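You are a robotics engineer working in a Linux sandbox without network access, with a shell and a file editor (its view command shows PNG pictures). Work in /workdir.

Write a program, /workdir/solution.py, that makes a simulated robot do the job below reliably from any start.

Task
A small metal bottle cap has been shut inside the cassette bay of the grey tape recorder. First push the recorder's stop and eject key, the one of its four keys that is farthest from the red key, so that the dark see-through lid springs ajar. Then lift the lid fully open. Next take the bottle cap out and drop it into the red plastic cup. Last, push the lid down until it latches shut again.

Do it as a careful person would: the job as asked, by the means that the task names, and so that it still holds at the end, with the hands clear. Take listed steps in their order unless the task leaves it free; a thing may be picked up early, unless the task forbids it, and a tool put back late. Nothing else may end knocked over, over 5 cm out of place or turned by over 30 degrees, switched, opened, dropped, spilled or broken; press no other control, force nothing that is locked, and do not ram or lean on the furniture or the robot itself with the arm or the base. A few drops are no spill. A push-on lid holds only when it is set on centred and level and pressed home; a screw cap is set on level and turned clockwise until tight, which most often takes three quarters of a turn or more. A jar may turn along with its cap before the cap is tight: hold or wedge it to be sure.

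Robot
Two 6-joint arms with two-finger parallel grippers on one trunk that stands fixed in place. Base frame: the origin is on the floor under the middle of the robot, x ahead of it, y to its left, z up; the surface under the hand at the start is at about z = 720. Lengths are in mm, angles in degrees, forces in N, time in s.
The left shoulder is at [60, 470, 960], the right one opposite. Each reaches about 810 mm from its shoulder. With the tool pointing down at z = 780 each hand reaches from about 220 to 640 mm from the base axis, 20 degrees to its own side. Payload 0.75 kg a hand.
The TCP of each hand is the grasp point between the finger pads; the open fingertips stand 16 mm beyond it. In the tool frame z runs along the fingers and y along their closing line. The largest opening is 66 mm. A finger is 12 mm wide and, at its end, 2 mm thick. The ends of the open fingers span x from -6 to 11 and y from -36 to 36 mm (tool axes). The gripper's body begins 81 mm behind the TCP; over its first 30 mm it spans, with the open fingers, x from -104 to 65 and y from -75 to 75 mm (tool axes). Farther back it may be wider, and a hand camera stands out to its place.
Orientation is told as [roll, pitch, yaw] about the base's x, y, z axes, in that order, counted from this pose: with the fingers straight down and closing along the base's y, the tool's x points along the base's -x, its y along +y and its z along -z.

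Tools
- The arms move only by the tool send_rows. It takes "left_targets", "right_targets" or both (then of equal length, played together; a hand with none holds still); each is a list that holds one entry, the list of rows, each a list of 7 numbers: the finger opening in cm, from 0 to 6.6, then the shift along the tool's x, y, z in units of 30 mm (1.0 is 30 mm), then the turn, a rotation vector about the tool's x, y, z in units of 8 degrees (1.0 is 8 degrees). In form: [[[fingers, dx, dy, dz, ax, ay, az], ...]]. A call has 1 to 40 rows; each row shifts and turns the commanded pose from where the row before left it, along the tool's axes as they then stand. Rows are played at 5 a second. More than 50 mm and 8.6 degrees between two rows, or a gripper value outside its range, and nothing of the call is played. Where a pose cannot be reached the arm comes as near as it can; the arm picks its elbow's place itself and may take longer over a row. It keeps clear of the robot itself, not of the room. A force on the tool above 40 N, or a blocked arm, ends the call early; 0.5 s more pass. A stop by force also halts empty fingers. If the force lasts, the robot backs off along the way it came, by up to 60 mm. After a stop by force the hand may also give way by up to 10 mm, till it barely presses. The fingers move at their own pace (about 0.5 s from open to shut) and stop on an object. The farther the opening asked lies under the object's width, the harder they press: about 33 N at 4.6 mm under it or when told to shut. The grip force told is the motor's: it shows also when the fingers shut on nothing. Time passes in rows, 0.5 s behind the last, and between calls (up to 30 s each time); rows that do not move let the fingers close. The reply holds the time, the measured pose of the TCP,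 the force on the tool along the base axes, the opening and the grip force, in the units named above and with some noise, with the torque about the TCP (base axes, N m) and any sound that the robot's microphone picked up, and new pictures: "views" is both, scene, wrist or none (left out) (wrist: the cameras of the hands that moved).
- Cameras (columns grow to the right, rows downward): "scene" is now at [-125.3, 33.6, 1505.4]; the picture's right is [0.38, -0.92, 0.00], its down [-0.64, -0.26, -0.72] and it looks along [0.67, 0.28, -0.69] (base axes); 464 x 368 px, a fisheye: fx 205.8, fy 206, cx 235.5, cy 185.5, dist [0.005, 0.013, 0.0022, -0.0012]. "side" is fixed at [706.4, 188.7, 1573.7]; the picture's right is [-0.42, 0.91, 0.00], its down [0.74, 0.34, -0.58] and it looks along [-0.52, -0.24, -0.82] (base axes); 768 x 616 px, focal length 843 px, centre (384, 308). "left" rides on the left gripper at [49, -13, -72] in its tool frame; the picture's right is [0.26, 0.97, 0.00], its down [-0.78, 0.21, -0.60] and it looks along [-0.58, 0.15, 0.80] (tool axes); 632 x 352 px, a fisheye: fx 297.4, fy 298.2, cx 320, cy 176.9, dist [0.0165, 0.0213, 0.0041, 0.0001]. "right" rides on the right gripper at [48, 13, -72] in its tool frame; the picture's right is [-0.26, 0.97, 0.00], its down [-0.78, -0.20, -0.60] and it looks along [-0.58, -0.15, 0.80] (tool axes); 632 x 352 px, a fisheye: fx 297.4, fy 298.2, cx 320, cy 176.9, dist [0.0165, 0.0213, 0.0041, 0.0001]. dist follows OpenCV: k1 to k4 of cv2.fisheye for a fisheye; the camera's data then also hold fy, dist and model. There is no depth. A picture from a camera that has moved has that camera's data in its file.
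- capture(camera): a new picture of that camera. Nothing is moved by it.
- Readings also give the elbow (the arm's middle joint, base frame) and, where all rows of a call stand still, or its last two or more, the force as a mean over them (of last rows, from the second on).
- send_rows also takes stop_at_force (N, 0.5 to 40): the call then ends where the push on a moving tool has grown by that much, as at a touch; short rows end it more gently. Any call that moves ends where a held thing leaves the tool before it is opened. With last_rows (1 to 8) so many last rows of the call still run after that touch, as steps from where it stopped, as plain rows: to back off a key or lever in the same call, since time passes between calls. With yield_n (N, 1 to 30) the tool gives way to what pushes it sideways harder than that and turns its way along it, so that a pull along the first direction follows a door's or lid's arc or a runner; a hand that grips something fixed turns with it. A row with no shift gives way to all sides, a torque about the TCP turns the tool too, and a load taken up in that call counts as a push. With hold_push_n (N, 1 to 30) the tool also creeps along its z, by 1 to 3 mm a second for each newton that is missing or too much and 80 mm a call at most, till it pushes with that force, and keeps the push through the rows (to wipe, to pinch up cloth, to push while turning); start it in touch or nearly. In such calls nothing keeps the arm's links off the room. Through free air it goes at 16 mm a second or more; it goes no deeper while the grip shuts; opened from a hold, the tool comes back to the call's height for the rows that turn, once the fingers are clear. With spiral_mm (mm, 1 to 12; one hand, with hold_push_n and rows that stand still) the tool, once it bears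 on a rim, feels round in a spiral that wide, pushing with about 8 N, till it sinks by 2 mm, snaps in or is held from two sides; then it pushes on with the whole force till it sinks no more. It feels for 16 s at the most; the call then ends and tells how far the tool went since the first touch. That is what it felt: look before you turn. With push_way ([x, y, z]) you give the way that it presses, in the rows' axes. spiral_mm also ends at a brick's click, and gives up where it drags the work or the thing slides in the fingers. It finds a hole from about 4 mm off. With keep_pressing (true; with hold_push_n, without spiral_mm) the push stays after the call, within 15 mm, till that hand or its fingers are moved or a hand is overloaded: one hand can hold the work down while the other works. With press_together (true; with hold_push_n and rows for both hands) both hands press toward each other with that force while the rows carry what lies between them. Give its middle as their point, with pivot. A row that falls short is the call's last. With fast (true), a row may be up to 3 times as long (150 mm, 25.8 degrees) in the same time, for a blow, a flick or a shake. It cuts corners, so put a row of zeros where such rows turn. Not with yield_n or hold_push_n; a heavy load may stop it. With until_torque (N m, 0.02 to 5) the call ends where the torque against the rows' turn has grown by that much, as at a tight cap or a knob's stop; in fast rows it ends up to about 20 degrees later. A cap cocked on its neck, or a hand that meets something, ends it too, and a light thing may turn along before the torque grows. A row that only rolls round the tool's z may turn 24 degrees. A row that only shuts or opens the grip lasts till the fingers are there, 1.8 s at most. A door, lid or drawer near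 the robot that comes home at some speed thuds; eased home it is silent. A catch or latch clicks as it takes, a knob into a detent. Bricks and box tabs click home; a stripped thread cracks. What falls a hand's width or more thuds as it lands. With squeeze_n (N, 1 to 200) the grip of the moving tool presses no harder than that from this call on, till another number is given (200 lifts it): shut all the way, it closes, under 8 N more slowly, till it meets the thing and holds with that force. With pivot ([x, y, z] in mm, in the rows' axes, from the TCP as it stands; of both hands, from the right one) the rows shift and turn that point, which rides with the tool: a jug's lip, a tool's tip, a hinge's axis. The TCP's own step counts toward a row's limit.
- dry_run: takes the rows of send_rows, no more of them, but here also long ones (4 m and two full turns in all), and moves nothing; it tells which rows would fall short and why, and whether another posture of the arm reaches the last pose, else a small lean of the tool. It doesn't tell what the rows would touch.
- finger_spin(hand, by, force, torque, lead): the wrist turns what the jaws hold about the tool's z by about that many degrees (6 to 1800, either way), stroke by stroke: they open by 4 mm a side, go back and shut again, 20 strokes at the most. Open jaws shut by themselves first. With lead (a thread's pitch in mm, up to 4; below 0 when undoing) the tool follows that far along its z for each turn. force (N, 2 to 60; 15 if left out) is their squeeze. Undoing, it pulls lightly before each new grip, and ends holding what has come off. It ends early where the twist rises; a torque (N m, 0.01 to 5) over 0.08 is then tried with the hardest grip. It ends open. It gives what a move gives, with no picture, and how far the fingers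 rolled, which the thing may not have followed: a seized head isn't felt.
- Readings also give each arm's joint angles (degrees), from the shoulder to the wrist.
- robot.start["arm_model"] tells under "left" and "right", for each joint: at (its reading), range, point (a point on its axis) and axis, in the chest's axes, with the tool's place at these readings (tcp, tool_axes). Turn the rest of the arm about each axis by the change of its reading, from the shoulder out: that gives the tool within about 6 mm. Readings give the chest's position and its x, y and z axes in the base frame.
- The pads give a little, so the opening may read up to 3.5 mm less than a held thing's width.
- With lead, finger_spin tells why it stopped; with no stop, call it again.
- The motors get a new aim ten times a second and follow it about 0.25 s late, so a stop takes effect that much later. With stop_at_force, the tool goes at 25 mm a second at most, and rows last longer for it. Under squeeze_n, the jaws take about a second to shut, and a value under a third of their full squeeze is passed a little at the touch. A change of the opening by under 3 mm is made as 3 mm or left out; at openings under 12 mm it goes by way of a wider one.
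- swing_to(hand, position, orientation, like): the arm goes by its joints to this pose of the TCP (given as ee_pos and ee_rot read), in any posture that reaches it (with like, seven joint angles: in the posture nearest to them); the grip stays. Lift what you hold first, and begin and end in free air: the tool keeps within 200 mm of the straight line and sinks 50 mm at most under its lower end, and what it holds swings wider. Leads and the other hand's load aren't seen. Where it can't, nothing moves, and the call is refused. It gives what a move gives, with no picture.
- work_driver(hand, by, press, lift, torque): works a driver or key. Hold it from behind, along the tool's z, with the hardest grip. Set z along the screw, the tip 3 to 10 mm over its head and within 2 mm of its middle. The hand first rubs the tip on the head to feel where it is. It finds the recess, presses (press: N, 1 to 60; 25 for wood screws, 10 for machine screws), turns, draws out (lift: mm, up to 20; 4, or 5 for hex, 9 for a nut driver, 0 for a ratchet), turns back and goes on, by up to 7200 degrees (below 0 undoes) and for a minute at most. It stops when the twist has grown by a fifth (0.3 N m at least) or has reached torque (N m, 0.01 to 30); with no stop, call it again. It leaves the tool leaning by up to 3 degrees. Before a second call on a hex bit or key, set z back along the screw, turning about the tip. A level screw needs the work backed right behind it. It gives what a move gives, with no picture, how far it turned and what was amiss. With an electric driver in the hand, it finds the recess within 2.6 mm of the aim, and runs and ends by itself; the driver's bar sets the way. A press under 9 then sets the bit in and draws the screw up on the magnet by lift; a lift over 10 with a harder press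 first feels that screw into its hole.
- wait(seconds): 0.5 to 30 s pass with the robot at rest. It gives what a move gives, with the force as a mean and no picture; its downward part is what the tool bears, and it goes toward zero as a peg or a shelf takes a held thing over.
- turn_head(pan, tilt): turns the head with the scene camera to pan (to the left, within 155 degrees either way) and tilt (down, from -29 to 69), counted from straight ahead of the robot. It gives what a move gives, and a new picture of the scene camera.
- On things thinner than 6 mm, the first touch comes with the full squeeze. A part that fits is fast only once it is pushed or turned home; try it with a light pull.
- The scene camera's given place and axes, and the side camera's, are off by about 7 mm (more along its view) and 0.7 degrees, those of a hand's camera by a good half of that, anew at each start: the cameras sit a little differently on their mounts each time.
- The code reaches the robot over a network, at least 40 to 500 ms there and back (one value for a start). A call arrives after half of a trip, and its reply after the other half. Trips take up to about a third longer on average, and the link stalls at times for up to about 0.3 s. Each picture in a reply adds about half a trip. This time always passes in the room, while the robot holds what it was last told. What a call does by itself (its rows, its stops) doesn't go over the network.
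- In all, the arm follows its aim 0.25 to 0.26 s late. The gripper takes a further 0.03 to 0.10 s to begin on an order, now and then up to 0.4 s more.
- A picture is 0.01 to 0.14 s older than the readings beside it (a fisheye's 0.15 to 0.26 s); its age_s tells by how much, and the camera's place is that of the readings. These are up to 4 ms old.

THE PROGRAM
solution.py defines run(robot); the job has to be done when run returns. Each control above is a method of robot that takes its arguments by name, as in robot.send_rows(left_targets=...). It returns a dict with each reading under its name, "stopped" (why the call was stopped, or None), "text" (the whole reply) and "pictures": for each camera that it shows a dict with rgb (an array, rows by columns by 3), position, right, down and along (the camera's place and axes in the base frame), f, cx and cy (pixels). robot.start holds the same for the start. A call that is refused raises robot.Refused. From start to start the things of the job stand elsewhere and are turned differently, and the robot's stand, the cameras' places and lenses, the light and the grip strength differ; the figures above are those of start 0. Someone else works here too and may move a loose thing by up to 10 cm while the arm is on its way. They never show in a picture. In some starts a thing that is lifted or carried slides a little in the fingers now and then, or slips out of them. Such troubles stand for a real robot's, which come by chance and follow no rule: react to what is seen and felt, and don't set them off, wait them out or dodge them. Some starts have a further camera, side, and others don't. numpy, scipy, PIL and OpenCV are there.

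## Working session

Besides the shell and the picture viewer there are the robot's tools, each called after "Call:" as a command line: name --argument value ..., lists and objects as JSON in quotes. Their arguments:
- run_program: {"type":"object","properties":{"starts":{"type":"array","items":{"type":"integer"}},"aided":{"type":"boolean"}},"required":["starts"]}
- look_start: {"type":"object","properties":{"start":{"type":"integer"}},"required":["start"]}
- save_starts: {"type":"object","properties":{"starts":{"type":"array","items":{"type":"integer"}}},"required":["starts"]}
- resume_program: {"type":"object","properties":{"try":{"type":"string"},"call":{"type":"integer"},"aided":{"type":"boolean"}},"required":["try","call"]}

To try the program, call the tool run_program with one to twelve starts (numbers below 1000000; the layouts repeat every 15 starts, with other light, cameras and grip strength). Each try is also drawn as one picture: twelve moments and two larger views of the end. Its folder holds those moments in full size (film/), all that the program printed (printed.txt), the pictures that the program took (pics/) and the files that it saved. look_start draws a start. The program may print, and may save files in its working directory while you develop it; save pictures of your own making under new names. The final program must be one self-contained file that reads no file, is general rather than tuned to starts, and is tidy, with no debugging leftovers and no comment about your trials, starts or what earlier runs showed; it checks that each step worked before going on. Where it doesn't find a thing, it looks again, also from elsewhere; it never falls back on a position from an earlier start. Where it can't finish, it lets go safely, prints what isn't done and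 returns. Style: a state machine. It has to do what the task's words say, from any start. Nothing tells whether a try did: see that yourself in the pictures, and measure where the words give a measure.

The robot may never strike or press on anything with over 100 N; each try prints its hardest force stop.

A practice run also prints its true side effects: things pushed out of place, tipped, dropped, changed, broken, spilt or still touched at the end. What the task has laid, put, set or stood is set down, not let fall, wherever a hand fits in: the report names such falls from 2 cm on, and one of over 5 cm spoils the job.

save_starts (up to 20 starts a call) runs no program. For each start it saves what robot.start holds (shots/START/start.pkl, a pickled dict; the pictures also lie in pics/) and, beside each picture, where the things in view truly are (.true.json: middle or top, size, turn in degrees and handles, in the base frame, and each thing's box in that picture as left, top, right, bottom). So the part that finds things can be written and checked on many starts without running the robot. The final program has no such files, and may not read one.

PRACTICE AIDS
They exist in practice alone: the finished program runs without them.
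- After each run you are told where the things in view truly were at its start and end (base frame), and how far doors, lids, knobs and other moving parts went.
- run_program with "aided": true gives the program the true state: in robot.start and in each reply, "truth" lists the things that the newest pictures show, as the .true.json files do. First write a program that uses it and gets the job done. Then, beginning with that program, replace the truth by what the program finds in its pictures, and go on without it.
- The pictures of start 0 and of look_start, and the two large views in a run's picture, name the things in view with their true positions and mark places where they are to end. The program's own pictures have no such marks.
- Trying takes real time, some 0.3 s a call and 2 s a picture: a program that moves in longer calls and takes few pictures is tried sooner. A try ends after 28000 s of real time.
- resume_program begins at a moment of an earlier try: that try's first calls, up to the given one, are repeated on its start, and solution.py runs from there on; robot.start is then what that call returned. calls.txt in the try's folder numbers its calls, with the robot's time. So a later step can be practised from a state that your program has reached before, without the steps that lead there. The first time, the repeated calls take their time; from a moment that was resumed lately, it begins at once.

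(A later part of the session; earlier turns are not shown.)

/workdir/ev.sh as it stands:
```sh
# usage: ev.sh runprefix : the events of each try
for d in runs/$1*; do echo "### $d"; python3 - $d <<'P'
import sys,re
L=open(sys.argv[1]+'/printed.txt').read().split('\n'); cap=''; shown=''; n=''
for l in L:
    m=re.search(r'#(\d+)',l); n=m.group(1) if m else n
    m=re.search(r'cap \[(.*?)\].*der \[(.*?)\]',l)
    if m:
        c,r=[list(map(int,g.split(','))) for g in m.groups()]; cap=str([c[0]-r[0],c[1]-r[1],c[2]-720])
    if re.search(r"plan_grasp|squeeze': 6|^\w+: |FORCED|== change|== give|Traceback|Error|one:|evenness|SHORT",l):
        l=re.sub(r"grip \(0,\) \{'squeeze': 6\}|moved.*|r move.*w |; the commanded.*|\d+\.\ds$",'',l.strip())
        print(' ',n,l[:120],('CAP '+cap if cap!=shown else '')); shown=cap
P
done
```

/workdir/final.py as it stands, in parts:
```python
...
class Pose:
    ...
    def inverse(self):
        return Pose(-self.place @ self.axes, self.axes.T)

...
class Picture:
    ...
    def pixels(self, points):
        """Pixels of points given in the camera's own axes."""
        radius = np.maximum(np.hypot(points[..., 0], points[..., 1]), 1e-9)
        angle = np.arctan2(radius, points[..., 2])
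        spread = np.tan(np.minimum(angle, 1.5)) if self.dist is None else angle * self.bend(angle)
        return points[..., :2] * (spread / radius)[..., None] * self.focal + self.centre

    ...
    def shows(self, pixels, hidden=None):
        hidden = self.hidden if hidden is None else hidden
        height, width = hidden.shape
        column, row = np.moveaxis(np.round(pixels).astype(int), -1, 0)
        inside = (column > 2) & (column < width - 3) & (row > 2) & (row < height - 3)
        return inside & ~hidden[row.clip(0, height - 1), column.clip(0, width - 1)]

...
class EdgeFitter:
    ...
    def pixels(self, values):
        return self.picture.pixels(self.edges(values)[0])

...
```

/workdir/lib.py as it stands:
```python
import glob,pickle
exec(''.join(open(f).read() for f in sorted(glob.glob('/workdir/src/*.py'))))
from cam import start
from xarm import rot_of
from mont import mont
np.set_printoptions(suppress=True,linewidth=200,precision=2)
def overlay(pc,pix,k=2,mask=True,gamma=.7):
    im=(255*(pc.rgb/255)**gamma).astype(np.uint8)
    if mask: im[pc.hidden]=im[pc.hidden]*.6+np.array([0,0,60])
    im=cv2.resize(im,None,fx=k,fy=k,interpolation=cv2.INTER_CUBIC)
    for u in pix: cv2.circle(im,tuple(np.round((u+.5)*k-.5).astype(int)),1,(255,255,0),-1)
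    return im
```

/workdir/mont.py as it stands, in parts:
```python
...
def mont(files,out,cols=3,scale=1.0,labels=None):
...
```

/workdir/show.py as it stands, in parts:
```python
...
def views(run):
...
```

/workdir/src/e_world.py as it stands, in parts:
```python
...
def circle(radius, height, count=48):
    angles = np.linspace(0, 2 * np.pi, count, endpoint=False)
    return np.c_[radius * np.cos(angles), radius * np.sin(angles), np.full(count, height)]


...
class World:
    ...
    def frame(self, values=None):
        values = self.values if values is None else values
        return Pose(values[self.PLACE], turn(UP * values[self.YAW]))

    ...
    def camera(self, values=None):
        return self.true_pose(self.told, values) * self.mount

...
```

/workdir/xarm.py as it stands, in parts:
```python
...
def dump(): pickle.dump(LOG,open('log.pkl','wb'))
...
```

Call:
run_program --starts '[0,2,5,8,12]' --aided true

```text
start 0: the program ran to its end; ended at 286 s after 116 calls; force stops 0; side effects: none; picture: runs/019_start0/film.png
truly, at the start (base frame, mm): tape stop and eject button middle [532.0, -79.0, 777.0], slid to -0.0 (shut 0.0, open 4.0); cassette lid middle [466.0, -130.0, 775.0], turned to -0.0 degrees (shut 0.0, open 100.0); plastic cup middle [311.0, 112.0, 770.0], turned 136.0 degrees; lid middle [320.0, 220.0, 930.0], turned 90.0 degrees; recorder plug middle [310.0, -10.0, 754.0], turned 90.0 degrees; water bottle middle [320.0, 220.0, 826.0], turned 90.0 degrees; recorder cord middle [426.0, 2.0, 733.0]; tape record button middle [532.0, -181.0, 777.0], slid to -0.0 (shut 0.0, open 4.0); tape recorder middle [440.0, -130.0, 746.0], turned 90.0 degrees; headphones middle [466.0, -385.0, 758.0], turned -90.0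 degrees; tape play button middle [532.0, -147.0, 777.0], slid to -0.0 (shut 0.0, open 4.0); tape rewind button middle [532.0, -113.0, 777.0], slid to -0.0 (shut 0.0, open 4.0); flight case plug middle [310.0, -500.0, 754.0], turned 90.0 degrees; record cleaning mat middle [600.0, 135.0, 721.0], turned 90.0 degrees
truly, at the end (base frame, mm): tape stop and eject button middle [532.0, -79.0, 777.0], slid to -0.0 (shut 0.0, open 4.0); cassette lid middle [466.0, -130.0, 775.0], turned to -0.0 degrees (shut 0.0, open 100.0); plastic cup middle [311.0, 112.0, 770.0], turned 136.0 degrees; lid middle [320.0, 220.0, 930.0], turned 90.0 degrees; tape rewind button middle [532.0, -113.0, 777.0], slid to -0.0 (shut 0.0, open 4.0); tape play button middle [532.0, -147.0, 777.0], slid to -0.0 (shut 0.0, open 4.0); tape record button middle [532.0, -181.0, 777.0], slid to -0.0 (shut 0.0, open 4.0); tape recorder middle [440.0, -130.0, 746.0], turned 90.0 degrees; recorder plug middle [310.0, -10.0, 754.0], turned 90.0 degrees; recorder cord middle [425.0, 2.0, 733.0]; water bottle middle [320.0, 220.0, 826.0], turned 90.0 degrees; headphones middle [466.0, -385.0, 758.0], turned -90.0 degrees; cassette middle [690.0, -110.0, 725.0], turned 81.0 degrees; cassette middle [665.0, -250.0, 725.0], turned 107.0 degrees; record cleaning mat middle [600.0, 135.0, 721.0], turned 90.0 degrees; sponge middle [680.0, -400.0, 736.0]
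truly, parts that move: tape stop and eject button slides from 0 (shut) to 4 (open) mm: -0 at the start, -0 to 2.8 on the way, -0 at the end; cassette lid turns from 0 (shut) to 100 (open) degrees: -0 at the start, -0 to 100 on the way, -0 at the end; tape record button slides from 0 (shut) to 4 (open) mm: -0 at the start, -0 to -0 on the way, -0 at the end; tape play button slides from 0 (shut) to 4 (open) mm: -0 at the start, -0 to -0 on the way, -0 at the end; tape rewind button slides from 0 (shut) to 4 (open) mm: -0 at the start, -0 to -0 on the way, -0 at the end
                                                                                                                                                                                                                                                                                                                                                                                                                                                                                                                                                                                                                                                                                                                                                                                                                                                                                                                                                                                                                                                                                                                                                                                                                                                                                                                                                                                                                                                                                                                                                                                                                                                                                                                                                                                                                                                                                                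                                                                                                                                                                                                                                                                                                                                                                                                                                                                                                        
change_hands find_recorder find_cup press_key open_lid find_cap inspect_cap take_cap back_off find_recorder find_cap inspect_cap take_cap back_off find_recorder find_cap close_lid finish

start 2: the program ran to its end; ended at 610 s after 244 calls; force stops 3, the hardest at 40 N; side effects: none; picture: runs/019_start2/film.png
truly, at the start (base frame, mm): tape stop and eject button middle [532.0, -79.0, 777.0], slid to -0.0 (shut 0.0, open 4.0); cassette lid middle [466.0, -130.0, 775.0], turned to -0.0 degrees (shut 0.0, open 100.0); plastic cup middle [363.0, 100.0, 770.0], turned 1.0 degrees; lid middle [320.0, 220.0, 930.0], turned 90.0 degrees; water bottle middle [320.0, 220.0, 826.0], turned 90.0 degrees; recorder plug middle [310.0, -10.0, 754.0], turned 90.0 degrees; recorder cord middle [426.0, 2.0, 733.0]; tape recorder middle [440.0, -130.0, 746.0], turned 90.0 degrees; tape rewind button middle [532.0, -113.0, 777.0], slid to -0.0 (shut 0.0, open 4.0); tape play button middle [532.0, -147.0, 777.0], slid to -0.0 (shut 0.0, open 4.0); tape record button middle [532.0, -181.0, 777.0], slid to -0.0 (shut 0.0, open 4.0); record cleaning mat middle [600.0, 135.0, 721.0], turned 90.0 degrees; headphones middle [466.0, -385.0, 758.0], turned -90.0 degrees
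truly, at the end (base frame, mm): tape stop and eject button middle [541.0, -60.0, 777.0], slid to -0.0 (shut 0.0, open 4.0); cassette lid middle [480.0, -116.0, 775.0], turned to -0.0 degrees (shut 0.0, open 100.0); plastic cup middle [363.0, 100.0, 770.0], turned 1.0 degrees; lid middle [320.0, 220.0, 930.0], turned 90.0 degrees; tape rewind button middle [544.0, -94.0, 777.0], slid to -0.0 (shut 0.0, open 4.0); tape play button middle [546.0, -128.0, 777.0], slid to -0.0 (shut 0.0, open 4.0); tape record button middle [549.0, -162.0, 777.0], slid to -0.0 (shut 0.0, open 4.0); tape recorder middle [453.0, -119.0, 746.0], turned 95.0 degrees; recorder plug middle [310.0, -10.0, 754.0], turned 90.0 degrees; recorder cord middle [425.0, 10.0, 733.0]; water bottle middle [320.0, 220.0, 826.0], turned 90.0 degrees; headphones middle [466.0, -385.0, 758.0], turned -90.0 degrees; cassette middle [690.0, -110.0, 725.0], turned 81.0 degrees; cassette middle [665.0, -250.0, 725.0], turned 107.0 degrees; record cleaning mat middle [600.0, 135.0, 721.0], turned 90.0 degrees; sponge middle [680.0, -400.0, 736.0]
truly, parts that move: tape stop and eject button slides from 0 (shut) to 4 (open) mm: -0 at the start, -0 to 4 on the way, -0 at the end; cassette lid turns from 0 (shut) to 100 (open) degrees: -0 at the start, -0 to 100 on the way, -0 at the end; tape rewind button slides from 0 (shut) to 4 (open) mm: -0 at the start, -0 to -0 on the way, -0 at the end; tape play button slides from 0 (shut) to 4 (open) mm: -0 at the start, -0 to -0 on the way, -0 at the end; tape record button slides from 0 (shut) to 4 (open) mm: -0 at the start, -0 to -0 on the way, -0 at the end
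                                                                                                                                                                                                                                                                                                                                                                                                                                                                                                                                                                                                                                                                                                                                                                                                                                                                                                                                                                                                                                                                                                                                                                                                                                                                                                                                                                                                                                                                                                                                                                                                                                                                                                                                                                                                                                                                                                                                                                                                                                                                          
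change_hands find_recorder find_cup press_key open_lid find_cap inspect_cap take_cap back_off find_recorder find_cap inspect_cap take_cap back_off find_recorder find_cap inspect_cap take_cap back_off find_recorder find_cap inspect_cap take_cap back_off find_recorder find_cap inspect_cap take_cap back_off find_recorder find_cap inspect_cap take_cap back_off find_recorder find_cap inspect_cap take_cap back_off find_recorder find_cap inspect_cap take_cap back_off find_recorder find_cap close_lid finish

start 5: the program ran to its end; ended at 353 s after 149 calls; force stops 0; side effects: none; picture: runs/019_start5/film.png
truly, at the start (base frame, mm): tape stop and eject button middle [582.0, -79.0, 777.0], slid to -0.0 (shut 0.0, open 4.0); cassette lid middle [516.0, -130.0, 775.0], turned to -0.0 degrees (shut 0.0, open 100.0); plastic cup middle [348.0, 132.0, 770.0], turned 79.0 degrees; lid middle [370.0, 220.0, 930.0], turned 90.0 degrees; recorder plug middle [360.0, -10.0, 754.0], turned 90.0 degrees; water bottle middle [370.0, 220.0, 826.0], turned 90.0 degrees; recorder cord middle [476.0, 3.0, 733.0]; tape recorder middle [490.0, -130.0, 746.0], turned 90.0 degrees; tape rewind button middle [582.0, -113.0, 777.0], slid to -0.0 (shut 0.0, open 4.0); tape play button middle [582.0, -147.0, 777.0], slid to -0.0 (shut 0.0, open 4.0); tape record button middle [582.0, -181.0, 777.0], slid to -0.0 (shut 0.0, open 4.0); record cleaning mat middle [650.0, 135.0, 721.0], turned 90.0 degrees; headphones middle [516.0, -385.0, 758.0], turned -90.0 degrees
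truly, at the end (base frame, mm): tape stop and eject button middle [582.0, -78.0, 777.0], slid to -0.0 (shut 0.0, open 4.0); cassette lid middle [462.0, -129.0, 820.0], turned to 100.0 degrees (shut 0.0, open 100.0); bottle cap middle [410.0, 152.0, 723.0], turned -158.0 degrees; plastic cup middle [348.0, 132.0, 770.0], turned 79.0 degrees; lid middle [370.0, 220.0, 930.0], turned 90.0 degrees; water bottle middle [370.0, 220.0, 826.0], turned 90.0 degrees; recorder plug middle [360.0, -10.0, 754.0], turned 90.0 degrees; recorder cord middle [476.0, 3.0, 733.0]; flight case plug middle [360.0, -500.0, 754.0], turned 90.0 degrees; headphones middle [516.0, -385.0, 758.0], turned -90.0 degrees; tape recorder middle [490.0, -129.0, 746.0], turned 90.0 degrees; tape rewind button middle [582.0, -112.0, 777.0], slid to -0.0 (shut 0.0, open 4.0); record cleaning mat middle [650.0, 135.0, 721.0], turned 90.0 degrees; tape record button middle [582.0, -180.0, 777.0], slid to -0.0 (shut 0.0, open 4.0)
truly, parts that move: tape stop and eject button slides from 0 (shut) to 4 (open) mm: -0 at the start, -0 to 3.3 on the way, -0 at the end; cassette lid turns from 0 (shut) to 100 (open) degrees: -0 at the start, -0 to 100 on the way, 100 at the end; tape rewind button slides from 0 (shut) to 4 (open) mm: -0 at the start, -0 to -0 on the way, -0 at the end; tape play button slides from 0 (shut) to 4 (open) mm: -0 at the start, -0 to -0 on the way, -0 at the end; tape record button slides from 0 (shut) to 4 (open) mm: -0 at the start, -0 to -0 on the way, -0 at the end
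                                                                                                                                                                                                                                                                                                                                                                                                                                                                                                                                                                                                                                                                                                                                                                                                                                                                                                                                                                                                                                                                                                                                                                                                                                                                                                                                                                                                                                                                                                                                                                                                                                                                                                                                                                                                                                                                                                                                                                                                                                                                                                                                             
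change_hands find_recorder find_cup press_key open_lid find_cap inspect_cap take_cap back_off find_recorder find_cap inspect_cap take_cap back_off find_recorder find_cap inspect_cap find_cap inspect_cap find_cap inspect_cap take_cap change_hands find_cap inspect_cap find_cap inspect_cap back_off find_cap back_off find_cap back_off find_cap back_off find_cap back_off find_cap back_off find_cap back_off find_cap back_off give_up finish

start 8: the program ran to its end; ended at 428 s after 159 calls; force stops 0; side effects: none; picture: runs/019_start8/film.png
truly, at the start (base frame, mm): tape stop and eject button middle [532.0, -79.0, 777.0], slid to -0.0 (shut 0.0, open 4.0); cassette lid middle [466.0, -130.0, 775.0], turned to -0.0 degrees (shut 0.0, open 100.0); plastic cup middle [331.0, 91.0, 770.0], turned -102.0 degrees; lid middle [320.0, 220.0, 930.0], turned 90.0 degrees; water bottle middle [320.0, 220.0, 826.0], turned 90.0 degrees; recorder plug middle [310.0, -10.0, 754.0], turned 90.0 degrees; recorder cord middle [426.0, 3.0, 733.0]; tape recorder middle [440.0, -130.0, 746.0], turned 90.0 degrees; tape rewind button middle [532.0, -113.0, 777.0], slid to -0.0 (shut 0.0, open 4.0); tape play button middle [532.0, -147.0, 777.0], slid to -0.0 (shut 0.0, open 4.0); tape record button middle [532.0, -181.0, 777.0], slid to -0.0 (shut 0.0, open 4.0); record cleaning mat middle [600.0, 135.0, 721.0], turned 90.0 degrees; headphones middle [466.0, -385.0, 758.0], turned -90.0 degrees
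truly, at the end (base frame, mm): tape stop and eject button middle [532.0, -79.0, 777.0], slid to -0.0 (shut 0.0, open 4.0); cassette lid middle [466.0, -130.0, 775.0], turned to -0.0 degrees (shut 0.0, open 100.0); bottle cap middle [374.0, 42.0, 723.0], turned 135.0 degrees; plastic cup middle [331.0, 91.0, 770.0], turned -102.0 degrees; lid middle [320.0, 220.0, 930.0], turned 90.0 degrees; tape play button middle [532.0, -147.0, 777.0], slid to -0.0 (shut 0.0, open 4.0); tape rewind button middle [532.0, -113.0, 777.0], slid to -0.0 (shut 0.0, open 4.0); tape record button middle [532.0, -181.0, 777.0], slid to -0.0 (shut 0.0, open 4.0); tape recorder middle [440.0, -130.0, 746.0], turned 90.0 degrees; recorder plug middle [310.0, -10.0, 754.0], turned 90.0 degrees; recorder cord middle [426.0, 3.0, 733.0]; water bottle middle [320.0, 220.0, 826.0], turned 90.0 degrees; headphones middle [466.0, -385.0, 758.0], turned -90.0 degrees; cassette middle [690.0, -110.0, 725.0], turned 81.0 degrees; cassette middle [665.0, -250.0, 725.0], turned 107.0 degrees; record cleaning mat middle [600.0, 135.0, 721.0], turned 90.0 degrees
truly, parts that move: tape stop and eject button slides from 0 (shut) to 4 (open) mm: -0 at the start, -0 to 4 on the way, -0 at the end; cassette lid turns from 0 (shut) to 100 (open) degrees: -0 at the start, -0 to 98.7 on the way, -0 at the end; tape rewind button slides from 0 (shut) to 4 (open) mm: -0 at the start, -0 to -0 on the way, -0 at the end; tape play button slides from 0 (shut) to 4 (open) mm: -0 at the start, -0 to -0 on the way, -0 at the end; tape record button slides from 0 (shut) to 4 (open) mm: -0 at the start, -0 to -0 on the way, -0 at the end
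                                                                                                                                                                                                                                                                                                                                                                                                                                                                                                                                                                                                                                                                                                                                                                                                                                                                                                                                                                                                                                                                                                                                                                                                                                                                                                                                                                                                                                                                                                                                                                                                                                                                                                                                                                                                                                                                                                                                                                                                                                                                                                                                                                                                                                                                                                                        
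change_hands find_recorder find_cup press_key open_lid find_cap inspect_cap take_cap back_off find_recorder find_cap inspect_cap find_cap inspect_cap find_cap inspect_cap find_cap inspect_cap find_cap change_hands find_cap change_hands find_recorder close_lid finish

start 12: the program ran to its end; ended at 544 s after 204 calls; force stops 0; side effects: none; picture: runs/019_start12/film.png
truly, at the start (base frame, mm): tape stop and eject button middle [582.0, -129.0, 777.0], slid to -0.0 (shut 0.0, open 4.0); cassette lid middle [516.0, -180.0, 775.0], turned to -0.0 degrees (shut 0.0, open 100.0); plastic cup middle [421.0, 73.0, 770.0], turned -133.0 degrees; lid middle [370.0, 170.0, 930.0], turned 90.0 degrees; water bottle middle [370.0, 170.0, 826.0], turned 90.0 degrees; recorder plug middle [360.0, -60.0, 754.0], turned 90.0 degrees; recorder cord middle [476.0, -48.0, 733.0]; headphones middle [516.0, -435.0, 758.0], turned -90.0 degrees; tape recorder middle [490.0, -180.0, 746.0], turned 90.0 degrees; tape rewind button middle [582.0, -163.0, 777.0], slid to -0.0 (shut 0.0, open 4.0); tape record button middle [582.0, -231.0, 777.0], slid to -0.0 (shut 0.0, open 4.0); flight case plug middle [360.0, -550.0, 754.0], turned 90.0 degrees; tape play button middle [582.0, -197.0, 777.0], slid to -0.0 (shut 0.0, open 4.0); record cleaning mat middle [650.0, 85.0, 721.0], turned 90.0 degrees
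truly, at the end (base frame, mm): tape stop and eject button middle [582.0, -129.0, 777.0], slid to -0.0 (shut 0.0, open 4.0); cassette lid middle [516.0, -180.0, 775.0], turned to -0.0 degrees (shut 0.0, open 100.0); plastic cup middle [422.0, 76.0, 770.0], turned -132.0 degrees; tape rewind button middle [582.0, -163.0, 777.0], slid to -0.0 (shut 0.0, open 4.0); tape play button middle [582.0, -197.0, 777.0], slid to -0.0 (shut 0.0, open 4.0); tape record button middle [582.0, -231.0, 777.0], slid to -0.0 (shut 0.0, open 4.0); tape recorder middle [490.0, -180.0, 746.0], turned 90.0 degrees; lid middle [370.0, 170.0, 930.0], turned 90.0 degrees; recorder plug middle [360.0, -60.0, 754.0], turned 90.0 degrees; recorder cord middle [476.0, -48.0, 733.0]; headphones middle [516.0, -435.0, 758.0], turned -90.0 degrees; water bottle middle [370.0, 170.0, 826.0], turned 90.0 degrees; cassette middle [740.0, -160.0, 725.0], turned 81.0 degrees; cassette middle [715.0, -300.0, 725.0], turned 107.0 degrees; record cleaning mat middle [650.0, 85.0, 721.0], turned 90.0 degrees; sponge middle [730.0, -450.0, 736.0]
truly, parts that move: tape stop and eject button slides from 0 (shut) to 4 (open) mm: -0 at the start, -0 to 3.4 on the way, -0 at the end; cassette lid turns from 0 (shut) to 100 (open) degrees: -0 at the start, -0 to 97.9 on the way, -0 at the end; tape rewind button slides from 0 (shut) to 4 (open) mm: -0 at the start, -0 to -0 on the way, -0 at the end; tape record button slides from 0 (shut) to 4 (open) mm: -0 at the start, -0 to -0 on the way, -0 at the end; tape play button slides from 0 (shut) to 4 (open) mm: -0 at the start, -0 to -0 on the way, -0 at the end
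                                                                                                                                                                                                                                                                                                                                                                                                                                                                                                                                                                                                                                                                                                                                                                                                                                                                                                                                                                                                                                                                                                                                                                                                                                                                                                                                                                                                                                                                                                                                                                                                                                                                                                                                                                                                                                                                                                                                                                                                                                                                                                                                                                                    
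change_hands find_recorder find_cup press_key open_lid find_cap inspect_cap take_cap back_off find_recorder find_cap inspect_cap take_cap back_off find_recorder find_cap inspect_cap take_cap back_off find_recorder find_cap inspect_cap take_cap back_off find_recorder find_cap inspect_cap take_cap back_off find_recorder find_cap inspect_cap take_cap back_off find_recorder find_cap close_lid finish
```

```bash
cd /workdir; sh ev.sh 019; grep -h "touch level" runs/019_*/printed.txt | cut -c1-120 | head -40
```

```text
### runs/019_start0
   == change_hands 
  12 cup evenness 0.76 [307.  108.4 720.3] 
  14 cup evenness 0.83 [307.3 106.8 720.3] 
  43 plan_grasp [ 17.7  -0.7 -18. ] (30, 130)  CAP [18, 0, 37]
  57 #57  w 29.6 F 4.9  
  61 FORCED DROP at [-127.7  230.9  162. ] 9/13 
  61 drop_cap: the cap has left the fingers 
  72 plan_grasp [-34.1 173.3 -52. ] (20, 95)  CAP [-42, 176, 3]
  91 #91  w 29.2 F 5.6  CAP [-45, 175, 3]
  95 FORCED DROP at [-127.3  237.8  136.9] 6/7 
  95 drop_cap: the cap has left the fingers 
  106 cup evenness -0.19 [318.1 111.1 720.3] CAP [-127, 243, 7]
  116 Done: the cap is in the cup and the lid is latched. 
### runs/019_start12
   == change_hands 
  12 cup evenness 0.69 [417.2  77.8 718.7] 
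  14 cup evenness 0.74 [416.3  79.6 718.7] 
  43 plan_grasp [ 17.9  -0.2 -18. ] (30, 135)  CAP [18, 0, 37]
  56 #56  w 28.8 F 7.7  
  60 FORCED DROP at [-19.1 144.5 149.9] 5/13 
  60 drop_cap: the cap has left the fingers 
  71 plan_grasp [-2.4 68.6  0. ] (10, -165)  CAP [-2, 69, 55]
  87 #87  w 26.6 F 7.9  
  91 FORCED DROP at [-53.  217.3 101.6] 9/15 
  91 drop_cap: the cap has left the fingers 
  102 plan_grasp [-32.4 185.5 -52. ] (20, 110)  CAP [-33, 187, 3]
  111 take_cap: out of reach 
  122 plan_grasp [-32.7 185.9 -52. ] (25, 115)  
  131 take_cap: out of reach 
  142 plan_grasp [-32.7 185.9 -52. ] (20, 95)  
  155 #155  w 39.7 F 3.4  
  156 take_cap: the fingers missed the cap 
  167 plan_grasp [-32.7 185.7 -52. ] (25, 55)  
  180 #180  w 29.1 F 6.3  
  184 FORCED DROP at [-72.6 248.1 133.5] 12/14 
  184 drop_cap: the cap has left the fingers 
  195 cup evenness -0.19 [415.3  78.7 719.4] CAP [-61, 254, 7]
  204 Done: the cap is in the cup and the lid is latched. 
### runs/019_start2
   == change_hands 
  12 cup evenness 0.68 [363.2 100.1 718.8] 
  14 cup evenness 0.70 [362.8  98.9 718.8] 
  43 plan_grasp [ 17.6   1.  -18. ] (25, 135)  CAP [18, 0, 37]
  56 #56  w 29.0 F 4.6  
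  60 FORCED DROP at [-14.4 128.6 152.2] 4/12 
  60 drop_cap: the cap has left the fingers 
  69 plan_grasp [ 17.9  47.3 -18. ] (35, 125)  CAP [19, 47, 37]
  82 #82  w 0.3 F 0.6  
  83 take_cap: the fingers missed the cap 
  92 plan_grasp [ 14.5  45.1 -18. ] (35, 130)  CAP [13, 46, 37]
  103 #103 t237 the measured one SHORT 
  103 take_cap: a move was stopped 
  112 plan_grasp [ 14.3  46.  -18. ] (35, 130)  
  123 #123 t290 the measured one SHORT 
  123 take_cap: a move was stopped 
  132 plan_grasp [ 14.2  45.6 -18. ] (35, 130)  CAP [12, 46, 37]
  143 #143 t340 the measured one SHORT 
  143 take_cap: a move was stopped 
  152 plan_grasp [ 14.1  45.2 -18. ] (35, 130)  
  165 #165  w 0.0 F 1.4  
  166 take_cap: the fingers missed the cap 
  177 plan_grasp [ 10.9  42.8 -18. ] (-30, -45)  CAP [8, 44, 37]
  190 #190  w 29.7 F 6.5  
  194 FORCED DROP at [-44.  130.6 150.5] 4/11 
  194 drop_cap: the cap has left the fingers 
  203 plan_grasp [  3.8   4.6 -18. ] (10, -175)  CAP [4, 6, 37]
  217 #217  w 29.4 F 5.6  
  221 FORCED DROP at [-69.4 221.8 158.2] 9/11 
  221 drop_cap: the cap has left the fingers 
  235 cup evenness -0.13 [365.4 101.4 719.4] CAP [-87, 219, 7]
  244 Done: the cap is in the cup and the lid is latched. 
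### runs/019_start5
   == change_hands 
  12 cup evenness 0.71 [349.3 135.7 717.5] 
  14 cup evenness 0.80 [351.2 136.8 717.5] 
  43 plan_grasp [ 17.8   0.2 -18. ] (30, 130)  CAP [18, 0, 37]
  56 #56  w 29.1 F 4.8  
  60 FORCED DROP at [ -8.5  15.4 154.4] 1/15 
  60 drop_cap: the cap has left the fingers 
  69 plan_grasp [  6.7  35.9 -18. ] (0, -180)  CAP [7, 37, 37]
  82 #82  w 28.7 F 5.9  
  86 FORCED DROP at [-109.4  200.   163.9] 7/13 
  86 drop_cap: the cap has left the fingers 
  108 == change_hands CAP [-80, 281, 3]
  121 cup evenness 0.61 [351.5 136.2 717.8] 
  123 cup evenness 0.68 [352.1 138.1 717.8] 
  123 inspect_cap: out of reach 
  125 find_cap: out of reach 
  128 find_cap: out of reach 
  131 find_cap: out of reach 
  134 find_cap: out of reach 
  137 find_cap: out of reach 
  140 find_cap: out of reach 
  143 find_cap: out of reach 
  146 == give_up 
  149 Not done: the cap is not in the cup and the lid is not latched. 
### runs/019_start8
   == change_hands 
  16 cup evenness 0.80 [330.6  94.  720.6] 
  18 cup evenness 0.75 [329.2  94.1 720.6] 
  47 plan_grasp [ 17.7  -0.5 -18. ] (30, 130)  CAP [18, 0, 37]
  60 #60  w 29.3 F 4.9  
  64 FORCED DROP at [-110.3  214.   155.2] 9/12 
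  64 drop_cap: the cap has left the fingers 
  92 cup evenness 0.79 [334.   91.8 720.8] CAP [-66, 172, 3]
  94 cup evenness 0.75 [333.5  92.9 720.8] 
  106 cup evenness 0.72 [334.   93.2 720.8] 
  108 cup evenness 0.75 [333.2  93.3 720.8] 
  120 == change_hands 
  128 cup evenness 0.63 [334.4  99.5 719.5] 
  130 cup evenness 0.66 [335.1  98.4 719.5] 
  142 == change_hands 
  159 Not done: the cap is not in the cup. 
  touch level -1.0 foot [array([ 17.8,   1.7, -19. ])] hand [ 16.6   4.2 -15.3]
  touch level 3.3 foot [array([-39.8, 174.6, -43.6])] hand [-31.6 186.5 -45.8]
  touch level 3.3 foot [array([-37.6, 181.4, -48. ])] hand [-42.5 181.7 -45.8]
  touch level 3.2 foot [array([-37.6, 180.8, -47.7])] hand [-36.3 184.1 -45.9]
  touch level 0.4 foot [array([ 18.7,   0.6, -18.3])] hand [ 15.7   2.2 -14. ]
  touch level -16.6 foot [] hand [ -5.6  65.6 -14.5]
  touch level 0.9 foot [] hand [-29.  198.  -48.3]
  touch level 4.1 foot [array([-27.1, 189.7, -50.3])] hand [-22.6 191.  -44.7]
  touch level 0.4 foot [array([ 19. ,  -0.2, -18. ])] hand [ 16.8   1.9 -14.4]
  touch level 15.6 foot [] hand [20.4 53.6  2.1]
  touch level 14.3 foot [] hand [16.2 48.6  0.7]
  touch level 1.6 foot [array([ 11.2,  42.5, -17.7])] hand [  8.2  44.2 -12.8]
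  touch level 0.6 foot [array([  5.3,   6.1, -16.7])] hand [  4.    6.1 -15.4]
  touch level 0.8 foot [array([ 18.4,  -0.2, -18.3])] hand [ 17.8   2.6 -13.4]
  touch level 5.9 foot [] hand [  6.7  36.7 -11. ]
  touch level -0.1 foot [array([ 18.4,  -0.1, -18.2])] hand [ 16.7   2.8 -14.3]
```

```bash
cd /workdir && awk '/FORCED/{c++} c>=2' runs/019_start5/printed.txt | grep -E "caps|plan_view|==|look" | cut -c1-190 | head -36; awk '/FORCED/{c++} c>=1' runs/019_start8/printed.txt | grep -E "caps|plan_view|==" | cut -c1-190 | head -24; sed -n '/#93 /,/#104 /p' runs/019_start2/printed.txt | grep -v -E "fit|look" | cut -c1-200
```

```text
== back_off
== find_recorder
  #91 look  LID 100.0 cap [410, 152, 723] cup [348, 132, 770] der [490, -129, 746]
  #93 look  LID 100.0 cap [410, 152, 723] cup [348, 132, 770] der [490, -129, 746]
== find_cap
  #95 look  LID 100.0 cap [410, 152, 723] cup [348, 132, 770] der [490, -129, 746]
  caps [(array([628. , -86.4, 718.8]), 'down')]
== inspect_cap
  plan_view [628.  -86.4 718.8] (260, 70) lean 45 turned -165 eye [  0.   0. 260.] 0.4s
  #98 look  LID 100.0 cap [410, 152, 723] cup [348, 132, 770] der [490, -129, 746]
  caps [(array([566.1, -81.1, 770.8]), 'down')]
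== find_cap
  #101 look  LID 100.0 cap [410, 152, 723] cup [348, 132, 770] der [490, -129, 746]
  caps [(array([374. ,  50.5, 718.8]), 'down')]
== inspect_cap
  plan_view [374.   50.5 718.8] (260, 70) lean 20 turned 159 eye [ -0.   0. 260.] 0.5s
  #103 look  LID 100.0 cap [410, 152, 723] cup [348, 132, 770] der [490, -129, 746]
  caps []
== find_cap
  #105 look  LID 100.0 cap [410, 152, 723] cup [348, 132, 770] der [490, -129, 746]
  caps [(array([414.3, 157.2, 718.8]), 'down'), (array([376.7,  47.4, 718.8]), 'down'), (array([376.8,  49.5, 718.8]), 'down')]
== inspect_cap
  plan_view [414.3 157.2 718.8] (260, 70) lean 55 turned -168 eye [-12.8 -22.6 260. ] 0.8s
  #108 look  LID 100.0 cap [410, 152, 723] cup [348, 132, 770] der [490, -129, 746]
  caps [(array([408.9, 164.6, 718.8]), 'down'), (array([252.2, 397. , 718.8]), 'down'), (array([250. , 401.5, 718.8]), 'down')]
== take_cap
== change_hands
  #112 look  LID 100.0 cap [410, 152, 723] cup [348, 132, 770] der [490, -129, 746]
== find_cap
  plan_view [408.9 164.6 718.8] (350, 130) lean 25 turned 161 eye [  0.   0. 350.] 0.6s
  #114 look  LID 100.0 cap [410, 152, 723] cup [348, 132, 770] der [490, -129, 746]
  caps [(array([562. , 233.9, 718.8]), 'down')]
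== inspect_cap
  plan_view [562.  233.9 718.8] (260, 70) lean 25 turned 161 eye [  0.   0. 260.] 0.5s
  #116 look  LID 100.0 cap [410, 152, 723] cup [348, 132, 770] der [490, -129, 746]
  caps []
== back_off
== find_recorder
== find_cap
  caps [(array([283.5, 344.2, 720.8]), 'up'), (array([575.7, -82.9, 720.8]), 'down')]
== inspect_cap
  plan_view [283.5 344.2 720.8] (260, 70) lean 55 turned 166 eye [ -55.1 -200.6  260. ] 0.4s
  caps []
== find_cap
  caps [(array([281.9, 347.9, 720.8]), 'up'), (array([576.6, -82.3, 720.8]), 'down')]
== inspect_cap
  plan_view [576.6 -82.3 720.8] (260, 70) lean 30 turned -162 eye [  0.   0. 260.] 0.4s
  caps []
== find_cap
  caps [(array([308.6, 352.8, 720.8]), 'up'), (array([579. , -87.9, 720.8]), 'down'), (array([329.7,  47. , 720.8]), 'down')]
== inspect_cap
  plan_view [308.6 352.8 720.8] (260, 70) lean 50 turned 165 eye [ -60.2 -199.1  260. ] 0.4s
  caps []
== find_cap
  caps [(array([308.8, 346.4, 720.8]), 'up'), (array([577.8, -90.7, 720.8]), 'down')]
  plan_view [308.6 352.8 720.8] (350, 130) lean 55 turned -168 eye [ -50.6 -167.5  350. ] 0.5s
  caps []
  plan_view [329.2  94.1 720.8] (250, 55) lean 30 turned -162 eye [  0.   0. 250.] 0.4s
  plan_view [334.   91.8 720.8] (290, 55) lean 30 turned -162 eye [  0.   0. 290.] 1.1s
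  caps []
  #93 t222 r move [461.7 -81.  888. ] err [-0.5 -1.6 -1.4] w 42.3   
  #94 t223 r move [461.7 -81.  847.9] err [ 0.9  0.6 -0.1] w 42.3   
  #95 t225 r move [461.7 -81.  812.9] err [-0.8  0.2 -0.8] w 42.3   
  #97 t228 r move [462.  -80.4 798.3] err [-0.7 -0.6 -3. ] w 42.3   
  #99 t231 r move [461.2 -79.1 784.9] err [ 0.7 -0.7  3.1] w 41.6   
  #101 t234 r move [461.  -78.1 777.4] err [ 2.8 -0.5 10.2] w 39.5   
  #103 t237 r move [461.1 -77.4 769.4] err [ 4.9  0.2 18.3] w 40.9  stopped in row 8 (right hand): the force on the tool passed its limit at 40 N (the readings are from after the stop); the commanded 
take_cap: a move was stopped
== back_off
  #104 grip (42.0,) {} w 41.6 F 0.1 moved [ 0.1 -0.5 -0.1] 
```

```bash
cd /workdir && python3 show.py 019_start5 95,98,108,114 1 2; cp v/a.png v/b.png; grep -n "look" runs/019_start8/printed.txt | sed -n '22,34p' | cut -c1-60; python3 show.py 019_start2 91,98,100,102 1 2
```

```text
94:  #57 look  LID 98.3 cap [458, -130, 757] cup [331, 91, 7
97:  #59 look  LID 98.3 cap [458, -130, 757] cup [331, 91, 7
111:  #69 look  LID 98.3 cap [374, 42, 723] cup [331, 91, 77
114:  #71 look  LID 98.3 cap [374, 42, 723] cup [331, 91, 77
118:  #73 look  LID 98.3 cap [374, 42, 723] cup [331, 91, 77
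124:  #75 look  LID 98.3 cup [331, 91, 770] der [440, -130, 
129:  #77 look  LID 98.3 cap [374, 42, 723] cup [331, 91, 77
135:  #80 look  LID 98.3 cup [331, 91, 770] der [440, -130, 
140:  #83 look  LID 98.3 cap [374, 42, 723] cup [331, 91, 77
146:  #85 look  LID 98.3 cup [331, 91, 770] der [440, -130, 
151:  #87 look  LID 98.3 cap [374, 42, 723] cup [331, 91, 77
156:  #90 look  LID 98.3 cup [331, 91, 770]
161:  #92 look  LID 98.3 cap [374, 42, 723] cup [331, 91, 77
```

View /workdir/v/b.png

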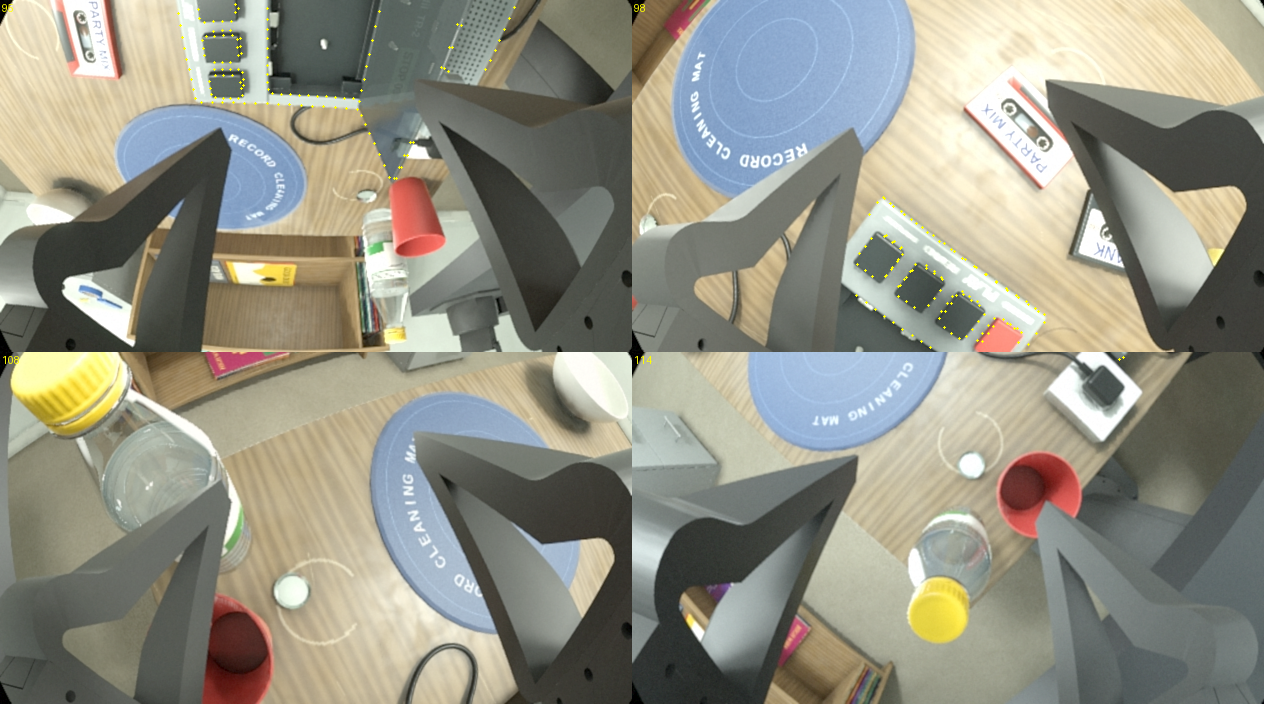

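View /workdir/v/a.png

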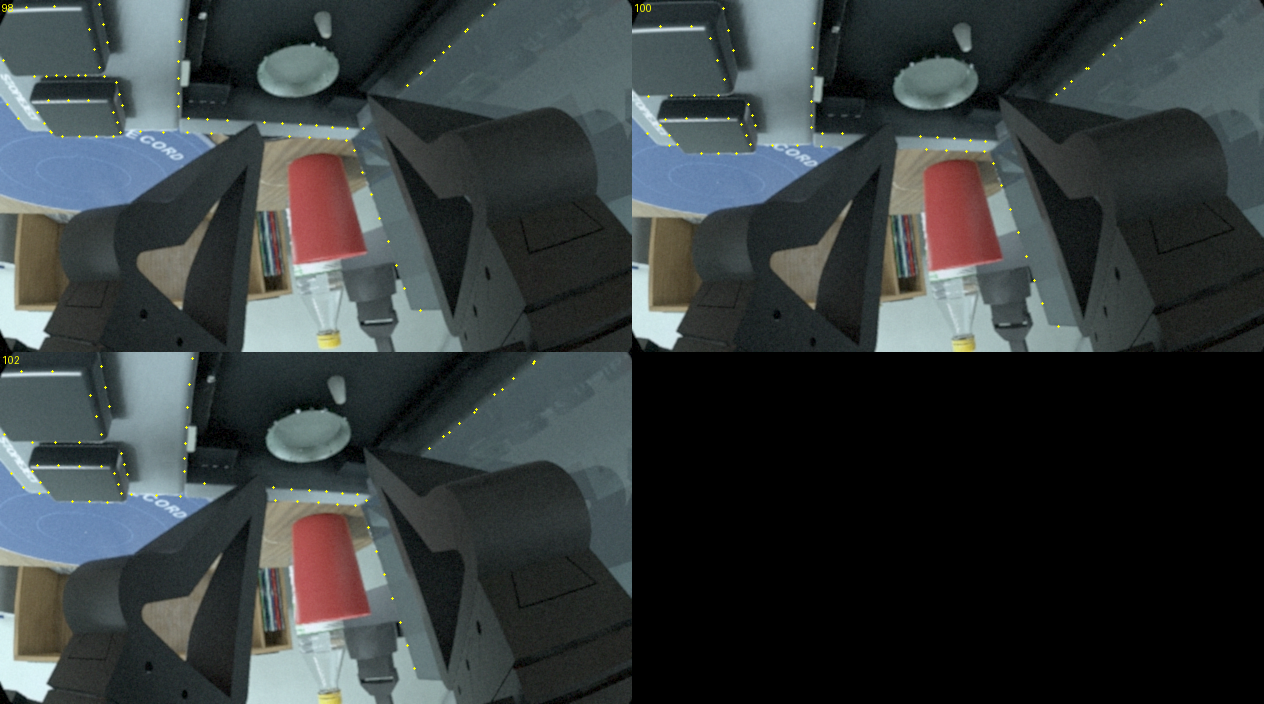

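```bash
cd /workdir && cat > mkset.py <<'E'
from show import *
import sys
# dataset of all non-holding pictures after the lid is open, with the cap's true place (last known)
D=[]
for run in sorted(sum([glob.glob('runs/%s_*'%p) for p in sys.argv[1:]],[])):
    run=run[5:]; cap=None; rec=None
    for e,W in views(run):
        if 'fit' in e and e['fit']['ok']: W.values=e['fit']['values']
        t={x['name']:x for x in e['r'].get('truth') or []}
        rec=t.get('tape recorder',rec)
        if e['world'].get('holding'): cap=None; continue
        cap=t.get('bottle cap',cap)
        if W.lid<90 or rec is None: continue
        D.append((run,e['n'],cap,rec,'bottle cap' in t))
pickle.dump(D,open('set.pkl','wb')); print(len(D))
E
cat > t33.py <<'E'
from show import *
ims=[];lab=[]
for run in sorted(glob.glob('runs/019_*')):
    run=run[5:]; seen={}
    for e,W in views(run):
        if 'fit' in e and e['fit']['ok']: W.values=e['fit']['values']
        t={x['name']:x for x in e['r'].get('truth') or []}
        c=t.get('bottle cap')
        if not c or e['world'].get('holding') or c.get('tilt',0)<90 or 'tape recorder' not in t: continue
        foot=W.frame()(np.array(c['centre'])-t['tape recorder']['centre']-[0,0,29]); d=np.linalg.norm(W.camera().place-foot)
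        px=W.picture.pixels(W.camera().inverse()(foot+circle(15.5,6))); m=px.mean(0)
        if not W.picture.shows(m): continue
        key=(tuple(c['centre']),int(np.log(d)*3))
        if seen.get(key,0)>=2: continue
        seen[key]=seen.get(key,0)+1
        r=np.ptp(px,axis=0).max()*1.3
        M=np.array([[2*r/150,0,m[0]-r],[0,2*r/150,m[1]-r]]); im=cv2.warpAffine(W.picture.rgb,M,(150,150),flags=cv2.WARP_INVERSE_MAP|cv2.INTER_CUBIC)
        ims.append(im); lab.append('%s #%d d%d'%(run[9:],e['n'],d))
mont(ims[:45],'v/a.png',9,labels=lab[:45]); print(len(ims))
E
python3 t33.py
```

```text
45
```

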